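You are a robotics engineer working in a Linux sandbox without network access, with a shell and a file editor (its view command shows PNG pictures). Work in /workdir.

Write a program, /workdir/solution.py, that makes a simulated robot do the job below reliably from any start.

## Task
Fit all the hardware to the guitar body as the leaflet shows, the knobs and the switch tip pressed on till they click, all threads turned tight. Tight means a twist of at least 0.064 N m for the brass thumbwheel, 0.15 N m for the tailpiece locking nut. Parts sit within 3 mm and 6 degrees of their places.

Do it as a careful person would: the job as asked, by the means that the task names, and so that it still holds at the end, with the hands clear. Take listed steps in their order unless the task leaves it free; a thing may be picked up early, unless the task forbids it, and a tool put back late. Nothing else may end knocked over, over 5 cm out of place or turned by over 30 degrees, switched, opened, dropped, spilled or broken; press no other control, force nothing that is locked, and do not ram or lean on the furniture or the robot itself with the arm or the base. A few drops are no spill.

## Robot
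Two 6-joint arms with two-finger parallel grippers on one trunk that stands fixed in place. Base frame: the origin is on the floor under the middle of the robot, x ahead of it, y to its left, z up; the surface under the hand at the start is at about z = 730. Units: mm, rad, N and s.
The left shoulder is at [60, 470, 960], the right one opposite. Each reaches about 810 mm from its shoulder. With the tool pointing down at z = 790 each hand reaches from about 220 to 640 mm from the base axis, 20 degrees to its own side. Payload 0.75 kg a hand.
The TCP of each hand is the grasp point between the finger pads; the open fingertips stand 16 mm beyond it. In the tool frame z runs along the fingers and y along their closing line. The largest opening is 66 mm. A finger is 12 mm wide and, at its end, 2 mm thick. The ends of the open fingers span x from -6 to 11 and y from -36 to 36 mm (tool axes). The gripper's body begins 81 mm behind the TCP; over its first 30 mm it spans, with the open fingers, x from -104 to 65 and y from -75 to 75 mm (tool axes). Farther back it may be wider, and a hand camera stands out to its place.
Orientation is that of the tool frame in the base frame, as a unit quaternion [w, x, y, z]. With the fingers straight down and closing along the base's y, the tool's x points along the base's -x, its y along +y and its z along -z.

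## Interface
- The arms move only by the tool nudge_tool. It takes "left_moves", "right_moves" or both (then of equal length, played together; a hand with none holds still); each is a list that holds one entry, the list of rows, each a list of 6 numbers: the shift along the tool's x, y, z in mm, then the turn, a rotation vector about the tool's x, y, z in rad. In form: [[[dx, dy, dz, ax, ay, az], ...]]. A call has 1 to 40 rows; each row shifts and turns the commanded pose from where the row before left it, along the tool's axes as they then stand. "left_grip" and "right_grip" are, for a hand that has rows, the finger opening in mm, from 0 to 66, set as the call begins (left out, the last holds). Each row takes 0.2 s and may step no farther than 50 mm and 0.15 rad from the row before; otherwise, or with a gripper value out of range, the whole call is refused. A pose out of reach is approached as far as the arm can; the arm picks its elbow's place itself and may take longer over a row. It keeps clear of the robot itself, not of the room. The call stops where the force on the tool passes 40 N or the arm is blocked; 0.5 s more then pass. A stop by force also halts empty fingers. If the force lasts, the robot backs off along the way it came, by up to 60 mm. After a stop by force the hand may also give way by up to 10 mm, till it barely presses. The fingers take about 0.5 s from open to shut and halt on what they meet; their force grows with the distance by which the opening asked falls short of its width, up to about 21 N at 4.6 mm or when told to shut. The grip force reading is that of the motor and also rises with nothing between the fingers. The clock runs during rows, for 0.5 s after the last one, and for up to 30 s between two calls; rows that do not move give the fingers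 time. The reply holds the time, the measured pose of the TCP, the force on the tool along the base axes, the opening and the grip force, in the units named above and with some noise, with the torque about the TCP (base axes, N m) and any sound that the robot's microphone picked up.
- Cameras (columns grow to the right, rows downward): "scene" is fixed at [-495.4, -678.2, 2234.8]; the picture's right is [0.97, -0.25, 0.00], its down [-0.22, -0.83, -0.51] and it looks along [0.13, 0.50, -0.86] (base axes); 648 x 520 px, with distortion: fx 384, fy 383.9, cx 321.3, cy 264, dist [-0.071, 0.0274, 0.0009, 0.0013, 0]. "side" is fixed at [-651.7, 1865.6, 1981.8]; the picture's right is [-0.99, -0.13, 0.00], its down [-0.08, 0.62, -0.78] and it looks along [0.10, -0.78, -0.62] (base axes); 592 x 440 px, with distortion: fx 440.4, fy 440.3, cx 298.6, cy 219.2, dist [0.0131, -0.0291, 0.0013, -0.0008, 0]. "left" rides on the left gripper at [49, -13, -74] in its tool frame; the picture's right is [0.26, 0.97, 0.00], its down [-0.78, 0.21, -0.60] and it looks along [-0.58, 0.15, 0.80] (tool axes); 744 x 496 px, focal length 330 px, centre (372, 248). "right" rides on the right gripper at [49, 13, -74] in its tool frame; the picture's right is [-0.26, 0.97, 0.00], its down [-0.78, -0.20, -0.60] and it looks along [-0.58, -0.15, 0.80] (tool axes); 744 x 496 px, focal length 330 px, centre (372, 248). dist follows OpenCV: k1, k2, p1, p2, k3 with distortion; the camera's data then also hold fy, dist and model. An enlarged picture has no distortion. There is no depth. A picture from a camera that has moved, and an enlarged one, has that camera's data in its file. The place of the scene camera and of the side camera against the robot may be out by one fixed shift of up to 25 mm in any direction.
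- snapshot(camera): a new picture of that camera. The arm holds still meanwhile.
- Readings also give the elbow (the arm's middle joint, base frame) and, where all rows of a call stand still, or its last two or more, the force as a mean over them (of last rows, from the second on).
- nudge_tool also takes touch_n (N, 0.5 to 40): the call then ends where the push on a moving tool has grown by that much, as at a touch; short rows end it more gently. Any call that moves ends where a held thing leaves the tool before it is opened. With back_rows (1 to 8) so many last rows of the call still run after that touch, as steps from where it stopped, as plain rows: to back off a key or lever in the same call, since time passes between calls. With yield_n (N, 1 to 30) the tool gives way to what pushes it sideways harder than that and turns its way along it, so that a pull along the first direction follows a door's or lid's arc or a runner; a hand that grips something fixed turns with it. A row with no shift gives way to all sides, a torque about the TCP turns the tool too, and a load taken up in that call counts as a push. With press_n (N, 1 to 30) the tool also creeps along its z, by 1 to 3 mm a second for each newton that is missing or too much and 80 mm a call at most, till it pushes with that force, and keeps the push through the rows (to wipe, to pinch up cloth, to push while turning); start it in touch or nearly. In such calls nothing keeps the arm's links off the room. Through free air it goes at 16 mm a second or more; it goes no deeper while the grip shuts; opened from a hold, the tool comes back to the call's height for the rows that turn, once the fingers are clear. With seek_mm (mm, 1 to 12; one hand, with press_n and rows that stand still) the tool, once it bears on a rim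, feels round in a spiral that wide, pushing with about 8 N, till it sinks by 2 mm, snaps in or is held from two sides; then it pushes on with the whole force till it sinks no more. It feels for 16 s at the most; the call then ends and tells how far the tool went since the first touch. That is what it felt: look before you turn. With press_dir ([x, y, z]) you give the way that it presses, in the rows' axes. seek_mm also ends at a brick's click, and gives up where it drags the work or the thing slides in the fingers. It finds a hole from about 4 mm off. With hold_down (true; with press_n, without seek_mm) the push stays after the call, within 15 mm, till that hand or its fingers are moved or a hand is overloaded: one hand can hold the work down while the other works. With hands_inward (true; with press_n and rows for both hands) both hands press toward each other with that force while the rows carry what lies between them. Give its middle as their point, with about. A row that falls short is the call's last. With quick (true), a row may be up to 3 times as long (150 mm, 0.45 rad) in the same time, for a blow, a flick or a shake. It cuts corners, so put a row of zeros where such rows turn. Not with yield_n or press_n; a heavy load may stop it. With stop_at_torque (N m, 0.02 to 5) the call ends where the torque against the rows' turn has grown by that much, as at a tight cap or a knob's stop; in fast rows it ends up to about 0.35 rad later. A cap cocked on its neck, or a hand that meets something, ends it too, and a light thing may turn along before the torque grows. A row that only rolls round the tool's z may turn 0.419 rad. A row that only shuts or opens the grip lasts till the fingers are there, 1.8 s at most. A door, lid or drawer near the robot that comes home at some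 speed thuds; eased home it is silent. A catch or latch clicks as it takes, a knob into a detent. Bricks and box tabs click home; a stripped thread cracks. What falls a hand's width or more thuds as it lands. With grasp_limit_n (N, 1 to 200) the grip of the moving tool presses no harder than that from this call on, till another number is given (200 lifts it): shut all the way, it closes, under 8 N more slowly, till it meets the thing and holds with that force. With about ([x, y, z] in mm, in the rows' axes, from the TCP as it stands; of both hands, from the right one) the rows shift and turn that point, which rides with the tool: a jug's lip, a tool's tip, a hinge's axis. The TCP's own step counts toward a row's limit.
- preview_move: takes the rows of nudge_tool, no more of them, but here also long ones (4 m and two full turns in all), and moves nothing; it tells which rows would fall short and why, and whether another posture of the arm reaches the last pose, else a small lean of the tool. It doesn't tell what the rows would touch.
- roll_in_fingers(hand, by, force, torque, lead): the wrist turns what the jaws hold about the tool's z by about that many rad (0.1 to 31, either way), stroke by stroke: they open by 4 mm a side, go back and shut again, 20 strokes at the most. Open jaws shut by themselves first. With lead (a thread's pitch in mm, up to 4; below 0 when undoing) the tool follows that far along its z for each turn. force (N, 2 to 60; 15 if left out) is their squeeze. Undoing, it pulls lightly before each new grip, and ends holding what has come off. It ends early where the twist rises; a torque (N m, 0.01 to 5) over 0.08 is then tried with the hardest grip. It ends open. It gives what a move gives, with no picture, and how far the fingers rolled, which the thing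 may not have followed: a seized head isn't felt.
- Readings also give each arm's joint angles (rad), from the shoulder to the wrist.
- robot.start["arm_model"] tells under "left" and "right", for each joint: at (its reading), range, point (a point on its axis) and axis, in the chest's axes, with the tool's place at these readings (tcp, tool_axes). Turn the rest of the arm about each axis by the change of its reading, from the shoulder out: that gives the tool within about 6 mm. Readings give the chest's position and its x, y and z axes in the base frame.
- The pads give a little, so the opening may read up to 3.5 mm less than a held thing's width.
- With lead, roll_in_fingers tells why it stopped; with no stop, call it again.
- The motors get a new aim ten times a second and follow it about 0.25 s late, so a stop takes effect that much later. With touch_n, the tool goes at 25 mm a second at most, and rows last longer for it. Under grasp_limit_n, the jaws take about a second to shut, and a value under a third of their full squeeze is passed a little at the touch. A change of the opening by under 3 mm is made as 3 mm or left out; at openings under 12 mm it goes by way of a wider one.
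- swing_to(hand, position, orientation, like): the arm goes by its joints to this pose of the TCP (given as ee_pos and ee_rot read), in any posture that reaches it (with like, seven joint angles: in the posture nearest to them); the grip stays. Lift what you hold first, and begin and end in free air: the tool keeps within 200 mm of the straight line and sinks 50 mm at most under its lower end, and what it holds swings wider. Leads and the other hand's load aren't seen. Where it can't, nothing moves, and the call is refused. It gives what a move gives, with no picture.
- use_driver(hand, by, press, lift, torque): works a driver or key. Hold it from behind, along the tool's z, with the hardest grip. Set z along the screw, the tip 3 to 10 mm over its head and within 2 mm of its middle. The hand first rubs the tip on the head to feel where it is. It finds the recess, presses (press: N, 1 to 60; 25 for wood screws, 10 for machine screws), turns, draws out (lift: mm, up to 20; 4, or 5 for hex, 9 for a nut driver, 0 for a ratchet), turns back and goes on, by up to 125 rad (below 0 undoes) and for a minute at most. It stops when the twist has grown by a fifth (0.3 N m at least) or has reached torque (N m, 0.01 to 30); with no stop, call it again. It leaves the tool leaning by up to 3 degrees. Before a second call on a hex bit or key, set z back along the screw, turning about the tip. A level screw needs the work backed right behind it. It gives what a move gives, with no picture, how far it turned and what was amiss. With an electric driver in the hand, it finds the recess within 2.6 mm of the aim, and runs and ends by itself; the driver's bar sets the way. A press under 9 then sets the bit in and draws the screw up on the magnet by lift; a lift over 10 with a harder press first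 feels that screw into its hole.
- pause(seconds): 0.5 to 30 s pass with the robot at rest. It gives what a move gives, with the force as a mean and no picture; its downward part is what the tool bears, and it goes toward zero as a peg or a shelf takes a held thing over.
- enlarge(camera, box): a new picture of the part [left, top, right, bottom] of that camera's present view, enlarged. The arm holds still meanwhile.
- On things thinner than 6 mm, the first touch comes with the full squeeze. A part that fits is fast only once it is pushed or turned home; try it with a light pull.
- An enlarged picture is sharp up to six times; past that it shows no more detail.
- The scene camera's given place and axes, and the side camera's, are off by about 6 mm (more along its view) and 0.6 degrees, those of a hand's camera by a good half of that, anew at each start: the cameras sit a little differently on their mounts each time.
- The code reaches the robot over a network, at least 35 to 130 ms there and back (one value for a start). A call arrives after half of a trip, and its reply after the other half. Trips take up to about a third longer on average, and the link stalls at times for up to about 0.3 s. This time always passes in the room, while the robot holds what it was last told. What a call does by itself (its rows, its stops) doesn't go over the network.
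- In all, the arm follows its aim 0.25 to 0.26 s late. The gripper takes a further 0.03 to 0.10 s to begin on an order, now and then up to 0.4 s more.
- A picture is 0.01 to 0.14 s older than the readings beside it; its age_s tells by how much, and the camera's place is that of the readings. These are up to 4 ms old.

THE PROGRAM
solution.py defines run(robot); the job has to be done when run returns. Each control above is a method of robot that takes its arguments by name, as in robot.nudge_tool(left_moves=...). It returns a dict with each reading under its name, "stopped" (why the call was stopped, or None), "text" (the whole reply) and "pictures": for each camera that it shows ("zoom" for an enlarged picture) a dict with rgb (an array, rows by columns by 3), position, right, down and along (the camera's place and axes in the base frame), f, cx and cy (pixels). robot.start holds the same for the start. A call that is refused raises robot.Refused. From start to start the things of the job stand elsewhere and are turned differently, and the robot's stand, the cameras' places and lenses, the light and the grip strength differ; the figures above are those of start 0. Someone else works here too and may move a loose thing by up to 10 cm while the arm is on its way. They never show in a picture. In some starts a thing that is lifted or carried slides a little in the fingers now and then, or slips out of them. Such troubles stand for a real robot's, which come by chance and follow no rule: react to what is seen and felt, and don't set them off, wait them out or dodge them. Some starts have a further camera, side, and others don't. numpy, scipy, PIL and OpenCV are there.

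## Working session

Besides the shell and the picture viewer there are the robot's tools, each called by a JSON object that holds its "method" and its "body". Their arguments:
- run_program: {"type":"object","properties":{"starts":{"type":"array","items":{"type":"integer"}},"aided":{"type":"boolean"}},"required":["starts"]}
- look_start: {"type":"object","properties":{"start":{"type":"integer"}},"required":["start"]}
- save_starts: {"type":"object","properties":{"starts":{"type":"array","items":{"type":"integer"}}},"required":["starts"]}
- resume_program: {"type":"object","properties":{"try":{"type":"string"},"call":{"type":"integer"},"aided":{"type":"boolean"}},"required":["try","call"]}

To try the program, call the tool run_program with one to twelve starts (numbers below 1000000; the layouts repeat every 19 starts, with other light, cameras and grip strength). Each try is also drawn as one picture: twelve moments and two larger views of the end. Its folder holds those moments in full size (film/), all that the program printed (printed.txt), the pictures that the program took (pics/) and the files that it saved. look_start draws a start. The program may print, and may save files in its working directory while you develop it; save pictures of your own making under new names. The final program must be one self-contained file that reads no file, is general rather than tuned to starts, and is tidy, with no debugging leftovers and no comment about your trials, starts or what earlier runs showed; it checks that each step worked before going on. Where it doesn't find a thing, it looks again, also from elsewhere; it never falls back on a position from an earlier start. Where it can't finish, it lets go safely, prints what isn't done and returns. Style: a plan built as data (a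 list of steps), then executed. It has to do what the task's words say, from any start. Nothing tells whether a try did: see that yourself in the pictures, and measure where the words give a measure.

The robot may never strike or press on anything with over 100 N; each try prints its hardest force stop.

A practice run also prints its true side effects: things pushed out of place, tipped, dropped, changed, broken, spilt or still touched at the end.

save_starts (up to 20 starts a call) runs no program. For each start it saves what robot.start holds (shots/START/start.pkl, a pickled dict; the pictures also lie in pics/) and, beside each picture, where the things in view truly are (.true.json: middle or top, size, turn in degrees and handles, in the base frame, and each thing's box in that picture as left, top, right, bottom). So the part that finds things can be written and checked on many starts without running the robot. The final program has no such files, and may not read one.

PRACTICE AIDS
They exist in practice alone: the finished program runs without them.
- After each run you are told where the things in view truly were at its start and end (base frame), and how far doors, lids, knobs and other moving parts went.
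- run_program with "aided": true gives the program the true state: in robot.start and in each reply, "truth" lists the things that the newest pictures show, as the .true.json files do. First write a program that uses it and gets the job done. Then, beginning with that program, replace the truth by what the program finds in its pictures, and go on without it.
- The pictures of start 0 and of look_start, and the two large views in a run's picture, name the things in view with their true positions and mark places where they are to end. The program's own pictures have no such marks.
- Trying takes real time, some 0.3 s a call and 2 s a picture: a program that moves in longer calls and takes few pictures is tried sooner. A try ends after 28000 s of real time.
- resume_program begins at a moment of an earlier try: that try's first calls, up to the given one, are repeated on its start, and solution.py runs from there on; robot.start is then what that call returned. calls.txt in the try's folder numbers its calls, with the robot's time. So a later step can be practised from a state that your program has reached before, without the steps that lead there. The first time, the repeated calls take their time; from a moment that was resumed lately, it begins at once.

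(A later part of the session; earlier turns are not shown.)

View /workdir/pics/m.png

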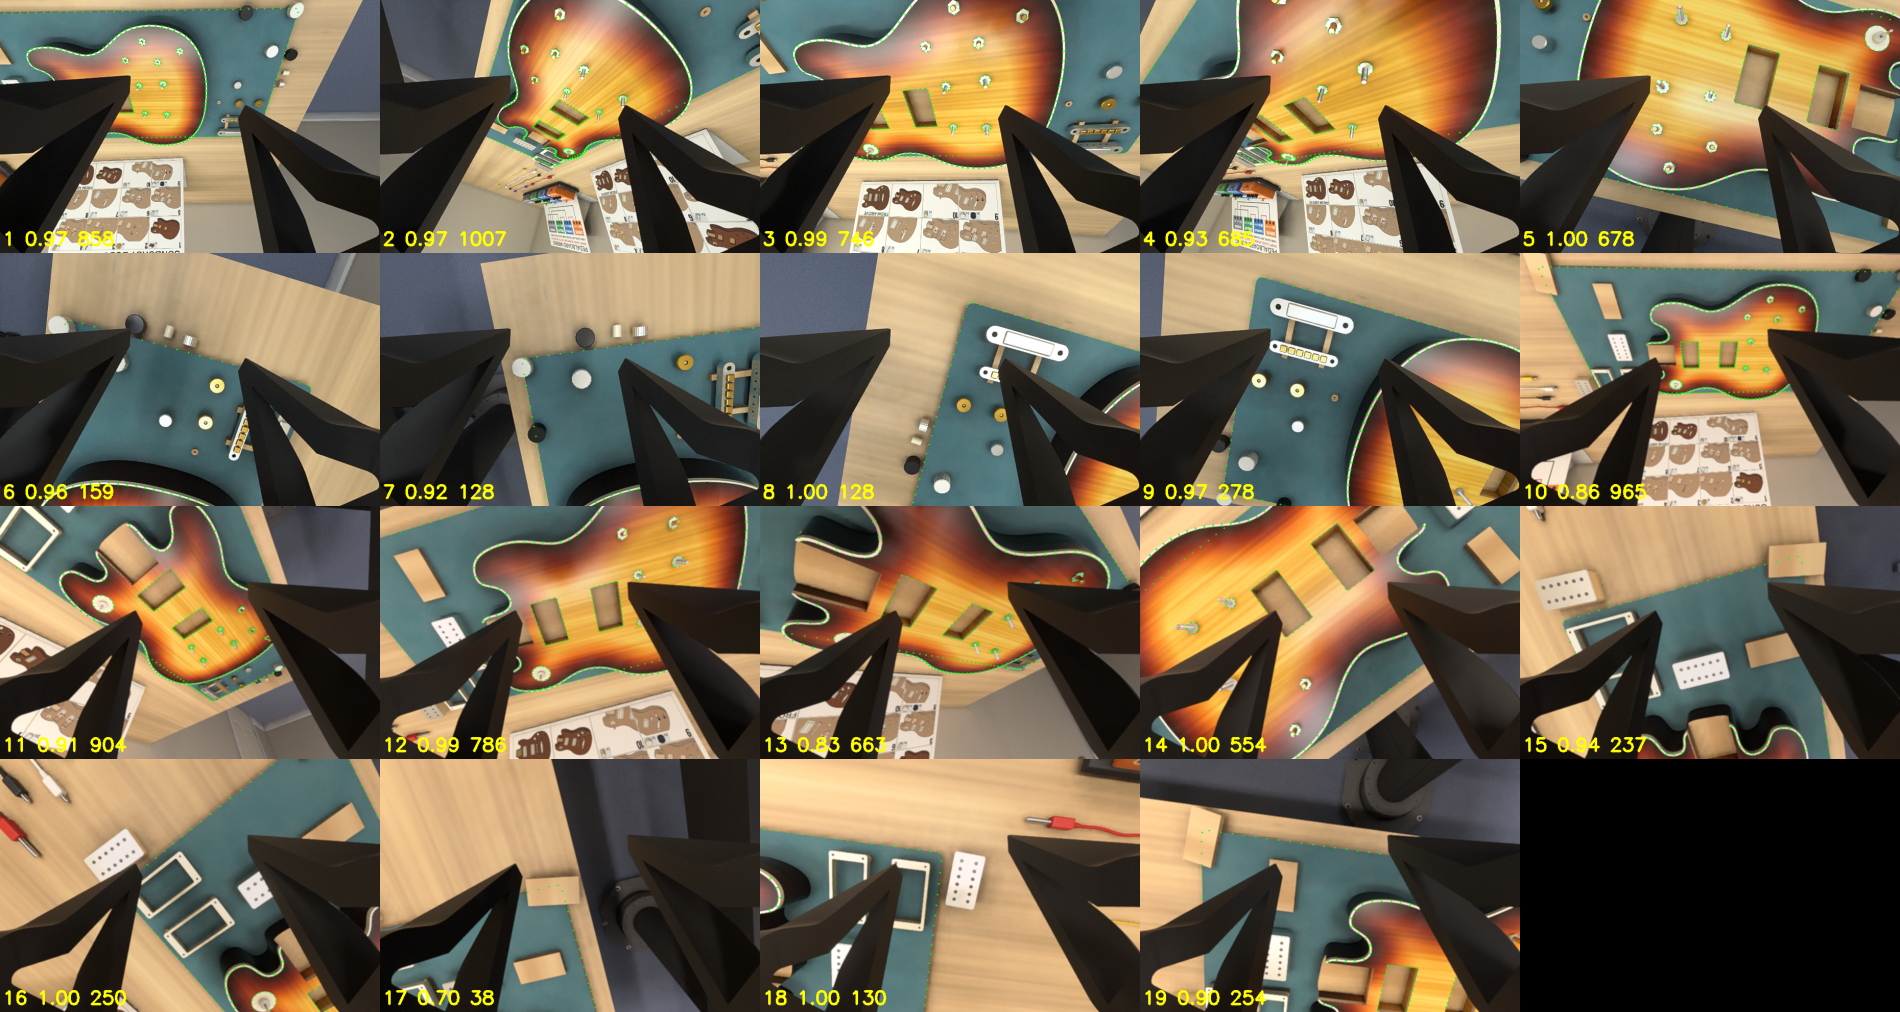

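{"method": "run_program", "body": {"starts": [19,20,21,23,25,26,27,28,29], "aided": true}}

```text
start 19: the program ran to its end; ended at 85 s after 43 calls; force stops 0; side effects: none; picture: runs/022_start19/film.png
truly, at the start (base frame, mm): maple pickup shim middle [339.0, -308.0, 743.0], turned -90.0 degrees; nickel pickup middle [440.0, -308.0, 749.0], turned -90.0 degrees; pickup surround middle [550.0, -308.0, 750.0], turned -90.0 degrees; maple pickup shim middle [329.0, -369.0, 743.0], turned -70.0 degrees; nickel pickup middle [458.0, -469.0, 740.0], turned -104.0 degrees; pickup surround middle [550.0, -384.0, 750.0], turned -90.0 degrees; six-saddle bridge middle [532.0, 240.0, 752.0], turned 0.0 degrees; tailpiece bar middle [578.0, 240.0, 754.0], turned 0.0 degrees; brass thumbwheel middle [482.0, 290.0, 749.0], turned 90.0 degrees; tailpiece locking nut middle [430.0, 278.0, 745.0], turned 90.0 degrees; brass thumbwheel middle [482.0, 238.0, 749.0], turned 90.0 degrees; tailpiece locking nut middle [430.0, 226.0, 745.0], turned 90.0 degrees; white volume knob middle [315.0, 327.0, 743.0], turned -38.0 degrees; white volume knob middle [424.0, 183.0, 746.0], turned 122.0 degrees; black tone knob middle [365.0, 243.0, 746.0], turned 148.0 degrees; black tone knob middle [283.0, 210.0, 746.0], turned -105.0 degrees
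truly, at the end (base frame, mm): maple pickup shim middle [339.0, -308.0, 743.0], turned -90.0 degrees; nickel pickup middle [440.0, -308.0, 749.0], turned -90.0 degrees; pickup surround middle [550.0, -308.0, 750.0], turned -90.0 degrees; maple pickup shim middle [329.0, -369.0, 743.0], turned -70.0 degrees; nickel pickup middle [458.0, -469.0, 740.0], turned -104.0 degrees; pickup surround middle [550.0, -384.0, 750.0], turned -90.0 degrees; six-saddle bridge middle [532.0, 240.0, 752.0], turned 0.0 degrees; tailpiece bar middle [578.0, 240.0, 754.0], turned 0.0 degrees; tailpiece locking nut middle [430.0, 278.0, 745.0], turned 90.0 degrees; white volume knob middle [315.0, 327.0, 743.0], turned -38.0 degrees; white volume knob middle [424.0, 183.0, 746.0], turned 122.0 degrees; black tone knob middle [365.0, 243.0, 746.0], turned 148.0 degrees; black tone knob middle [283.0, 210.0, 746.0], turned -105.0 degrees; switch tip middle [405.0, 316.0, 744.0], turned -90.0 degrees; yellow power plug middle [543.0, -599.0, 736.0], turned 92.0 degrees; white power plug middle [582.0, -564.0, 736.0], turned 91.0 degrees
truly, parts that move: mailer front wall turns from 90 (shut) to 0 (open) degrees: 0 at the start, 0 to 0 on the way, 0 at the end
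left 5 43.8 [-445.67   50.64 -740.34]
right 5 83.5 [-448.31   50.3  -739.16]

start 20: the program ran to its end; ended at 89 s after 43 calls; force stops 0; side effects: none; picture: runs/022_start20/film.png
truly, at the start (base frame, mm): maple pickup shim middle [339.0, -208.0, 743.0], turned -90.0 degrees; nickel pickup middle [451.0, -226.0, 749.0], turned 95.0 degrees; pickup surround middle [550.0, -208.0, 750.0], turned -90.0 degrees; maple pickup shim middle [293.0, -288.0, 743.0], turned -62.0 degrees; nickel pickup middle [438.0, -310.0, 749.0], turned -170.0 degrees; pickup surround middle [550.0, -284.0, 750.0], turned -90.0 degrees; six-saddle bridge middle [532.0, 340.0, 752.0], turned 0.0 degrees; tailpiece bar middle [578.0, 340.0, 754.0], turned 0.0 degrees; brass thumbwheel middle [482.0, 390.0, 749.0], turned 90.0 degrees; tailpiece locking nut middle [430.0, 419.0, 745.0], turned -149.0 degrees; brass thumbwheel middle [482.0, 338.0, 749.0], turned 90.0 degrees; tailpiece locking nut middle [430.0, 326.0, 745.0], turned 90.0 degrees; white volume knob middle [382.0, 401.0, 746.0], turned -45.0 degrees; white volume knob middle [291.0, 302.0, 746.0], turned 179.0 degrees; black tone knob middle [269.0, 230.0, 742.0], turned 148.0 degrees; black tone knob middle [491.0, 439.0, 737.0], turned -24.0 degrees
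truly, at the end (base frame, mm): maple pickup shim middle [339.0, -208.0, 743.0], turned -90.0 degrees; nickel pickup middle [451.0, -226.0, 749.0], turned 95.0 degrees; pickup surround middle [550.0, -208.0, 750.0], turned -90.0 degrees; maple pickup shim middle [293.0, -288.0, 743.0], turned -62.0 degrees; nickel pickup middle [438.0, -310.0, 749.0], turned -170.0 degrees; pickup surround middle [550.0, -284.0, 750.0], turned -90.0 degrees; six-saddle bridge middle [532.0, 340.0, 752.0], turned 0.0 degrees; tailpiece bar middle [578.0, 340.0, 754.0], turned 0.0 degrees; brass thumbwheel middle [482.0, 390.0, 749.0], turned 90.0 degrees; tailpiece locking nut middle [430.0, 419.0, 745.0], turned -149.0 degrees; brass thumbwheel middle [482.0, 338.0, 749.0], turned 90.0 degrees; tailpiece locking nut middle [430.0, 326.0, 745.0], turned 90.0 degrees; white volume knob middle [382.0, 401.0, 746.0], turned -45.0 degrees; white volume knob middle [291.0, 302.0, 746.0], turned 179.0 degrees; black tone knob middle [269.0, 230.0, 742.0], turned 148.0 degrees; black tone knob middle [491.0, 439.0, 737.0], turned -24.0 degrees
left 5 40.4 [-444.58  -51.4  -739.03]
right 5 87.3 [-447.55  -47.74 -739.06]

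start 21: the program ran to its end; ended at 85 s after 43 calls; force stops 0; side effects: none; picture: runs/022_start21/film.png
truly, at the start (base frame, mm): maple pickup shim middle [389.0, -258.0, 743.0], turned -90.0 degrees; nickel pickup middle [490.0, -258.0, 749.0], turned -90.0 degrees; pickup surround middle [600.0, -258.0, 750.0], turned -90.0 degrees; maple pickup shim middle [321.0, -371.0, 740.0], turned 0.0 degrees; nickel pickup middle [508.0, -362.0, 749.0], turned -147.0 degrees; pickup surround middle [600.0, -334.0, 750.0], turned -90.0 degrees; six-saddle bridge middle [582.0, 290.0, 752.0], turned 0.0 degrees; tailpiece bar middle [628.0, 290.0, 754.0], turned 0.0 degrees; brass thumbwheel middle [532.0, 340.0, 749.0], turned 90.0 degrees; tailpiece locking nut middle [480.0, 328.0, 745.0], turned 90.0 degrees; brass thumbwheel middle [532.0, 288.0, 749.0], turned 90.0 degrees; tailpiece locking nut middle [480.0, 276.0, 745.0], turned 90.0 degrees; white volume knob middle [418.0, 381.0, 742.0], turned 102.0 degrees; white volume knob middle [437.0, 330.0, 746.0], turned -62.0 degrees; black tone knob middle [373.0, 250.0, 746.0], turned -141.0 degrees; black tone knob middle [425.0, 230.0, 746.0], turned -85.0 degrees
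truly, at the end (base frame, mm): maple pickup shim middle [389.0, -258.0, 743.0], turned -90.0 degrees; nickel pickup middle [490.0, -258.0, 749.0], turned -90.0 degrees; pickup surround middle [600.0, -258.0, 750.0], turned -90.0 degrees; maple pickup shim middle [321.0, -371.0, 740.0], turned 0.0 degrees; nickel pickup middle [508.0, -362.0, 749.0], turned -147.0 degrees; pickup surround middle [600.0, -334.0, 750.0], turned -90.0 degrees; six-saddle bridge middle [582.0, 290.0, 752.0], turned 0.0 degrees; tailpiece bar middle [628.0, 290.0, 754.0], turned 0.0 degrees; brass thumbwheel middle [532.0, 340.0, 749.0], turned 90.0 degrees; tailpiece locking nut middle [480.0, 328.0, 745.0], turned 90.0 degrees; brass thumbwheel middle [532.0, 288.0, 749.0], turned 90.0 degrees; tailpiece locking nut middle [480.0, 276.0, 745.0], turned 90.0 degrees; white volume knob middle [418.0, 381.0, 742.0], turned 102.0 degrees; white volume knob middle [437.0, 330.0, 746.0], turned -62.0 degrees; black tone knob middle [373.0, 250.0, 746.0], turned -141.0 degrees; black tone knob middle [425.0, 230.0, 746.0], turned -85.0 degrees
left 5 42.7 [-490.4     2.91 -739.54]
right 5 83.0 [-511.85    3.76 -739.08]

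start 23: the program ran to its end; ended at 92 s after 44 calls; force stops 0; side effects: none; picture: runs/022_start23/film.png
truly, at the start (base frame, mm): maple pickup shim middle [301.0, -184.0, 743.0], turned -90.0 degrees; nickel pickup middle [440.0, -208.0, 749.0], turned -90.0 degrees; pickup surround middle [550.0, -208.0, 750.0], turned -90.0 degrees; maple pickup shim middle [308.0, -297.0, 743.0], turned 113.0 degrees; nickel pickup middle [444.0, -308.0, 749.0], turned 151.0 degrees; pickup surround middle [550.0, -284.0, 750.0], turned -90.0 degrees; six-saddle bridge middle [532.0, 340.0, 752.0], turned 0.0 degrees; tailpiece bar middle [578.0, 340.0, 754.0], turned 0.0 degrees; brass thumbwheel middle [482.0, 390.0, 749.0], turned 90.0 degrees; tailpiece locking nut middle [444.0, 363.0, 745.0], turned 44.0 degrees; brass thumbwheel middle [482.0, 338.0, 749.0], turned 90.0 degrees; tailpiece locking nut middle [430.0, 326.0, 745.0], turned 90.0 degrees; white volume knob middle [366.0, 418.0, 746.0], turned 95.0 degrees; white volume knob middle [376.0, 366.0, 746.0], turned -66.0 degrees; black tone knob middle [264.0, 427.0, 737.0], turned 9.0 degrees; black tone knob middle [267.0, 302.0, 737.0], turned -77.0 degrees
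truly, at the end (base frame, mm): maple pickup shim middle [301.0, -184.0, 743.0], turned -90.0 degrees; nickel pickup middle [440.0, -208.0, 749.0], turned -90.0 degrees; pickup surround middle [550.0, -208.0, 750.0], turned -90.0 degrees; maple pickup shim middle [308.0, -297.0, 743.0], turned 113.0 degrees; nickel pickup middle [444.0, -308.0, 749.0], turned 151.0 degrees; pickup surround middle [550.0, -284.0, 750.0], turned -90.0 degrees; six-saddle bridge middle [532.0, 340.0, 752.0], turned 0.0 degrees; tailpiece bar middle [578.0, 340.0, 754.0], turned 0.0 degrees; brass thumbwheel middle [482.0, 390.0, 749.0], turned 90.0 degrees; tailpiece locking nut middle [444.0, 363.0, 745.0], turned 44.0 degrees; brass thumbwheel middle [482.0, 338.0, 749.0], turned 90.0 degrees; tailpiece locking nut middle [430.0, 326.0, 745.0], turned 90.0 degrees; white volume knob middle [366.0, 418.0, 746.0], turned 95.0 degrees; white volume knob middle [376.0, 366.0, 746.0], turned -66.0 degrees; black tone knob middle [264.0, 427.0, 737.0], turned 9.0 degrees; black tone knob middle [267.0, 302.0, 737.0], turned -77.0 degrees
truly, parts that move: mailer front wall turns from 90 (shut) to 0 (open) degrees: 0 at the start, 0 to 0 on the way, 0 at the end
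left 5 38.4 [-444.84  -51.6  -739.14]
  look r p18 c38 sup 0.56 n24 [0.2  0.07 0.21] [ 0.04 -0.03 -0.04] sd [1.02 0.76 0.8 ]
right 5 89.5 [-439.01  -49.84 -739.55]

start 25: the program ran to its end; ended at 92 s after 44 calls; force stops 0; side effects: none; picture: runs/022_start25/film.png
truly, at the start (base frame, mm): maple pickup shim middle [358.0, -273.0, 743.0], turned 16.0 degrees; nickel pickup middle [453.0, -260.0, 749.0], turned -63.0 degrees; pickup surround middle [550.0, -258.0, 750.0], turned -90.0 degrees; maple pickup shim middle [351.0, -361.0, 743.0], turned -127.0 degrees; nickel pickup middle [451.0, -388.0, 745.0], turned 88.0 degrees; pickup surround middle [550.0, -334.0, 750.0], turned -90.0 degrees; six-saddle bridge middle [532.0, 290.0, 752.0], turned 0.0 degrees; tailpiece bar middle [578.0, 290.0, 754.0], turned 0.0 degrees; brass thumbwheel middle [482.0, 340.0, 749.0], turned 90.0 degrees; tailpiece locking nut middle [443.0, 332.0, 745.0], turned -151.0 degrees; brass thumbwheel middle [482.0, 288.0, 749.0], turned 90.0 degrees; tailpiece locking nut middle [430.0, 276.0, 745.0], turned 90.0 degrees; white volume knob middle [302.0, 340.0, 746.0], turned 71.0 degrees; white volume knob middle [269.0, 215.0, 742.0], turned -98.0 degrees; black tone knob middle [480.0, 387.0, 737.0], turned 93.0 degrees; black tone knob middle [373.0, 388.0, 737.0], turned 63.0 degrees
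truly, at the end (base frame, mm): maple pickup shim middle [358.0, -273.0, 743.0], turned 16.0 degrees; nickel pickup middle [453.0, -260.0, 749.0], turned -63.0 degrees; pickup surround middle [550.0, -258.0, 750.0], turned -90.0 degrees; maple pickup shim middle [351.0, -361.0, 743.0], turned -127.0 degrees; nickel pickup middle [451.0, -388.0, 745.0], turned 88.0 degrees; pickup surround middle [550.0, -334.0, 750.0], turned -90.0 degrees; six-saddle bridge middle [532.0, 290.0, 752.0], turned 0.0 degrees; tailpiece bar middle [578.0, 290.0, 754.0], turned 0.0 degrees; brass thumbwheel middle [482.0, 340.0, 749.0], turned 90.0 degrees; brass thumbwheel middle [482.0, 288.0, 749.0], turned 90.0 degrees; tailpiece locking nut middle [430.0, 276.0, 745.0], turned 90.0 degrees; white volume knob middle [302.0, 340.0, 746.0], turned 71.0 degrees; white volume knob middle [269.0, 215.0, 742.0], turned -98.0 degrees; black tone knob middle [480.0, 387.0, 737.0], turned 93.0 degrees; black tone knob middle [373.0, 388.0, 737.0], turned 63.0 degrees; switch tip middle [263.0, 157.0, 737.0], turned -152.0 degrees
left 5 40.7 [-443.2     0.62 -738.69]
right 5 90.6 [-451.36    3.5  -741.26]

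start 26: the program ran to its end; ended at 43 s after 28 calls; force stops 0; side effects: none; picture: runs/022_start26/film.png
truly, at the start (base frame, mm): maple pickup shim middle [451.0, -140.0, 743.0], turned 79.0 degrees; nickel pickup middle [460.0, -302.0, 740.0], turned -82.0 degrees; pickup surround middle [550.0, -158.0, 750.0], turned -90.0 degrees; maple pickup shim middle [339.0, -188.0, 743.0], turned 170.0 degrees; nickel pickup middle [440.0, -234.0, 749.0], turned -90.0 degrees; pickup surround middle [550.0, -234.0, 750.0], turned -90.0 degrees; six-saddle bridge middle [532.0, 390.0, 752.0], turned 0.0 degrees; tailpiece bar middle [578.0, 390.0, 754.0], turned 0.0 degrees; brass thumbwheel middle [482.0, 440.0, 749.0], turned 90.0 degrees; tailpiece locking nut middle [440.0, 486.0, 739.0], turned 2.0 degrees; brass thumbwheel middle [482.0, 388.0, 749.0], turned 90.0 degrees; tailpiece locking nut middle [430.0, 405.0, 745.0], turned 69.0 degrees; white volume knob middle [371.0, 336.0, 746.0], turned -138.0 degrees; white volume knob middle [285.0, 399.0, 746.0], turned 143.0 degrees; black tone knob middle [270.0, 154.0, 742.0], turned -17.0 degrees; black tone knob middle [317.0, 329.0, 746.0], turned 69.0 degrees
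truly, at the end (base frame, mm): maple pickup shim middle [451.0, -140.0, 743.0], turned 79.0 degrees; nickel pickup middle [460.0, -302.0, 740.0], turned -82.0 degrees; pickup surround middle [550.0, -158.0, 750.0], turned -90.0 degrees; maple pickup shim middle [339.0, -188.0, 743.0], turned 170.0 degrees; nickel pickup middle [440.0, -234.0, 749.0], turned -90.0 degrees; pickup surround middle [550.0, -234.0, 750.0], turned -90.0 degrees; six-saddle bridge middle [532.0, 390.0, 752.0], turned 0.0 degrees; tailpiece bar middle [578.0, 390.0, 754.0], turned 0.0 degrees; brass thumbwheel middle [482.0, 440.0, 749.0], turned 90.0 degrees; tailpiece locking nut middle [440.0, 486.0, 739.0], turned 2.0 degrees; brass thumbwheel middle [482.0, 388.0, 749.0], turned 90.0 degrees; tailpiece locking nut middle [430.0, 405.0, 745.0], turned 69.0 degrees; white volume knob middle [371.0, 336.0, 746.0], turned -138.0 degrees; white volume knob middle [285.0, 399.0, 746.0], turned 143.0 degrees; black tone knob middle [270.0, 154.0, 742.0], turned -17.0 degrees; black tone knob middle [317.0, 329.0, 746.0], turned 69.0 degrees
left 4 32.2 [-459.7  -101.44 -738.46]
  look r p10 c22 sup 0.29 n249 [0. 0. 0.] [0. 0. 0.] sd [0.81 1.54 1.16]
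  look r p11 c24 sup 0.23 n209 [0. 0. 0.] [0. 0. 0.] sd [0.67 1.21 1.16]
  look r p12 c26 sup 0.21 n144 [0. 0. 0.] [0. 0. 0.] sd [0.97 1.55 1.51]
  look r p13 c28 sup 0.22 n218 [0. 0. 0.] [0. 0. 0.] sd [0.7  1.08 0.63]
Traceback (most recent call last):
  File "solution.py", line 1095, in run
    try: body(Tap(robot))
         ~~~~^^^^^^^^^^^^
  File "solution.py", line 1090, in body
    wake(A, bench); n = robot.pic; note('tour', side=A.side, pic=n)
    ~~~~^^^^^^^^^^
  File "solution.py", line 1015, in wake
    raise Trouble(f"the {arm.side} hand's camera doesn't find the guitar")
<run_path>.Trouble: the right hand's camera doesn't find the guitar

start 27: the program ran to its end; ended at 102 s after 44 calls; force stops 0; side effects: none; picture: runs/022_start27/film.png
truly, at the start (base frame, mm): maple pickup shim middle [439.0, -258.0, 743.0], turned -90.0 degrees; nickel pickup middle [540.0, -258.0, 749.0], turned -90.0 degrees; pickup surround middle [650.0, -258.0, 750.0], turned -90.0 degrees; maple pickup shim middle [386.0, -360.0, 743.0], turned -157.0 degrees; nickel pickup middle [540.0, -334.0, 749.0], turned -90.0 degrees; pickup surround middle [650.0, -334.0, 750.0], turned -90.0 degrees; six-saddle bridge middle [632.0, 290.0, 752.0], turned 0.0 degrees; tailpiece bar middle [678.0, 290.0, 754.0], turned 0.0 degrees; brass thumbwheel middle [582.0, 340.0, 749.0], turned 90.0 degrees; tailpiece locking nut middle [530.0, 328.0, 745.0], turned 90.0 degrees; brass thumbwheel middle [582.0, 288.0, 749.0], turned 90.0 degrees; tailpiece locking nut middle [530.0, 276.0, 745.0], turned 90.0 degrees; white volume knob middle [420.0, 337.0, 746.0], turned -123.0 degrees; white volume knob middle [552.0, 390.0, 737.0], turned 141.0 degrees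; black tone knob middle [382.0, 384.0, 737.0], turned -20.0 degrees; black tone knob middle [365.0, 287.0, 737.0], turned -70.0 degrees
truly, at the end (base frame, mm): maple pickup shim middle [439.0, -258.0, 743.0], turned -90.0 degrees; nickel pickup middle [540.0, -258.0, 749.0], turned -90.0 degrees; pickup surround middle [650.0, -258.0, 750.0], turned -90.0 degrees; maple pickup shim middle [386.0, -360.0, 743.0], turned -157.0 degrees; nickel pickup middle [540.0, -334.0, 749.0], turned -90.0 degrees; pickup surround middle [650.0, -334.0, 750.0], turned -90.0 degrees; six-saddle bridge middle [632.0, 290.0, 752.0], turned 0.0 degrees; tailpiece bar middle [678.0, 290.0, 754.0], turned 0.0 degrees; tailpiece locking nut middle [530.0, 328.0, 745.0], turned 90.0 degrees; tailpiece locking nut middle [530.0, 276.0, 745.0], turned 90.0 degrees; white volume knob middle [420.0, 337.0, 746.0], turned -123.0 degrees; white volume knob middle [552.0, 390.0, 737.0], turned 141.0 degrees; black tone knob middle [382.0, 384.0, 737.0], turned -20.0 degrees; black tone knob middle [365.0, 287.0, 737.0], turned -70.0 degrees; switch tip middle [523.0, 242.0, 744.0], turned -153.0 degrees
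truly, parts that move: mailer left inner wall turns from 90 (shut) to 0 (open) degrees: -0 at the start, -0 to -0 on the way, -0 at the end; mailer left outer wall turns from 90 (shut) to 0 (open) degrees: -0 at the start, -0 to -0 on the way, -0 at the end
left 4 46.9 [-552.44   -0.16 -739.78]
right 6 99.7 [-556.71    0.01 -744.14]

start 28: the program ran to its end; ended at 102 s after 46 calls; force stops 0; side effects: none; picture: runs/022_start28/film.png
truly, at the start (base frame, mm): maple pickup shim middle [413.0, -264.0, 743.0], turned -5.0 degrees; nickel pickup middle [540.0, -258.0, 749.0], turned -90.0 degrees; pickup surround middle [650.0, -258.0, 750.0], turned -90.0 degrees; maple pickup shim middle [409.0, -362.0, 743.0], turned -180.0 degrees; nickel pickup middle [540.0, -334.0, 749.0], turned -90.0 degrees; pickup surround middle [650.0, -334.0, 750.0], turned -90.0 degrees; six-saddle bridge middle [632.0, 290.0, 752.0], turned 0.0 degrees; tailpiece bar middle [678.0, 290.0, 754.0], turned 0.0 degrees; brass thumbwheel middle [582.0, 340.0, 749.0], turned 90.0 degrees; tailpiece locking nut middle [539.0, 361.0, 745.0], turned 130.0 degrees; brass thumbwheel middle [582.0, 288.0, 749.0], turned 90.0 degrees; tailpiece locking nut middle [530.0, 276.0, 745.0], turned 90.0 degrees; white volume knob middle [424.0, 390.0, 737.0], turned 47.0 degrees; white volume knob middle [361.0, 372.0, 737.0], turned -128.0 degrees; black tone knob middle [362.0, 176.0, 737.0], turned 36.0 degrees; black tone knob middle [362.0, 73.0, 737.0], turned 154.0 degrees
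truly, at the end (base frame, mm): maple pickup shim middle [413.0, -264.0, 743.0], turned -5.0 degrees; nickel pickup middle [540.0, -258.0, 749.0], turned -90.0 degrees; pickup surround middle [650.0, -258.0, 750.0], turned -90.0 degrees; maple pickup shim middle [409.0, -362.0, 743.0], turned -180.0 degrees; nickel pickup middle [540.0, -334.0, 749.0], turned -90.0 degrees; pickup surround middle [650.0, -334.0, 750.0], turned -90.0 degrees; six-saddle bridge middle [632.0, 290.0, 752.0], turned 0.0 degrees; tailpiece bar middle [678.0, 290.0, 754.0], turned 0.0 degrees; tailpiece locking nut middle [530.0, 276.0, 745.0], turned 90.0 degrees; white volume knob middle [424.0, 390.0, 737.0], turned 47.0 degrees; white volume knob middle [361.0, 372.0, 737.0], turned -128.0 degrees; black tone knob middle [362.0, 176.0, 737.0], turned 36.0 degrees; black tone knob middle [362.0, 73.0, 737.0], turned 154.0 degrees
truly, parts that move: mailer right front ear turns from 90 (shut) to 0 (open) degrees: -0 at the start, -0 to -0 on the way, -0 at the end; mailer front wall turns from 90 (shut) to 0 (open) degrees: 0 at the start, 0 to 0 on the way, 0 at the end
  look l p1 c3 sup 0.31 n295 [0. 0. 0.] [0. 0. 0.] sd [0.46 0.59 0.61]
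left 5 45.1 [-556.37    1.14 -738.59]
right 5 99.8 [-556.14   -2.54 -739.45]

start 29: the program ran to its end; ended at 81 s after 41 calls; force stops 0; side effects: none; picture: runs/022_start29/film.png
truly, at the start (base frame, mm): maple pickup shim middle [339.0, -208.0, 743.0], turned -90.0 degrees; nickel pickup middle [440.0, -208.0, 749.0], turned -90.0 degrees; pickup surround middle [550.0, -208.0, 750.0], turned -90.0 degrees; maple pickup shim middle [307.0, -315.0, 743.0], turned 167.0 degrees; nickel pickup middle [445.0, -354.0, 740.0], turned 110.0 degrees; pickup surround middle [550.0, -284.0, 750.0], turned -90.0 degrees; six-saddle bridge middle [532.0, 340.0, 752.0], turned 0.0 degrees; tailpiece bar middle [578.0, 340.0, 754.0], turned 0.0 degrees; brass thumbwheel middle [482.0, 390.0, 749.0], turned 90.0 degrees; tailpiece locking nut middle [427.0, 429.0, 740.0], turned 158.0 degrees; brass thumbwheel middle [482.0, 338.0, 749.0], turned 90.0 degrees; tailpiece locking nut middle [430.0, 326.0, 745.0], turned 90.0 degrees; white volume knob middle [346.0, 435.0, 737.0], turned -161.0 degrees; white volume knob middle [265.0, 167.0, 737.0], turned -151.0 degrees; black tone knob middle [280.0, 295.0, 746.0], turned 138.0 degrees; switch tip middle [396.0, 323.0, 744.0], turned -112.0 degrees
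truly, at the end (base frame, mm): maple pickup shim middle [339.0, -208.0, 743.0], turned -90.0 degrees; nickel pickup middle [440.0, -208.0, 749.0], turned -90.0 degrees; pickup surround middle [550.0, -208.0, 750.0], turned -90.0 degrees; maple pickup shim middle [307.0, -315.0, 743.0], turned 167.0 degrees; nickel pickup middle [445.0, -354.0, 740.0], turned 110.0 degrees; pickup surround middle [550.0, -284.0, 750.0], turned -90.0 degrees; six-saddle bridge middle [532.0, 340.0, 752.0], turned 0.0 degrees; tailpiece bar middle [578.0, 340.0, 754.0], turned 0.0 degrees; brass thumbwheel middle [482.0, 390.0, 749.0], turned 90.0 degrees; brass thumbwheel middle [482.0, 338.0, 749.0], turned 90.0 degrees; tailpiece locking nut middle [430.0, 326.0, 745.0], turned 90.0 degrees; white volume knob middle [346.0, 435.0, 737.0], turned -161.0 degrees; white volume knob middle [265.0, 167.0, 737.0], turned -151.0 degrees; black tone knob middle [280.0, 295.0, 746.0], turned 138.0 degrees; black tone knob middle [267.0, 439.0, 737.0], turned -175.0 degrees; switch tip middle [396.0, 323.0, 744.0], turned -112.0 degrees
left 4 40.3 [-453.09  -48.36 -739.79]
right 5 77.5 [-456.24  -55.85 -740.86]
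```

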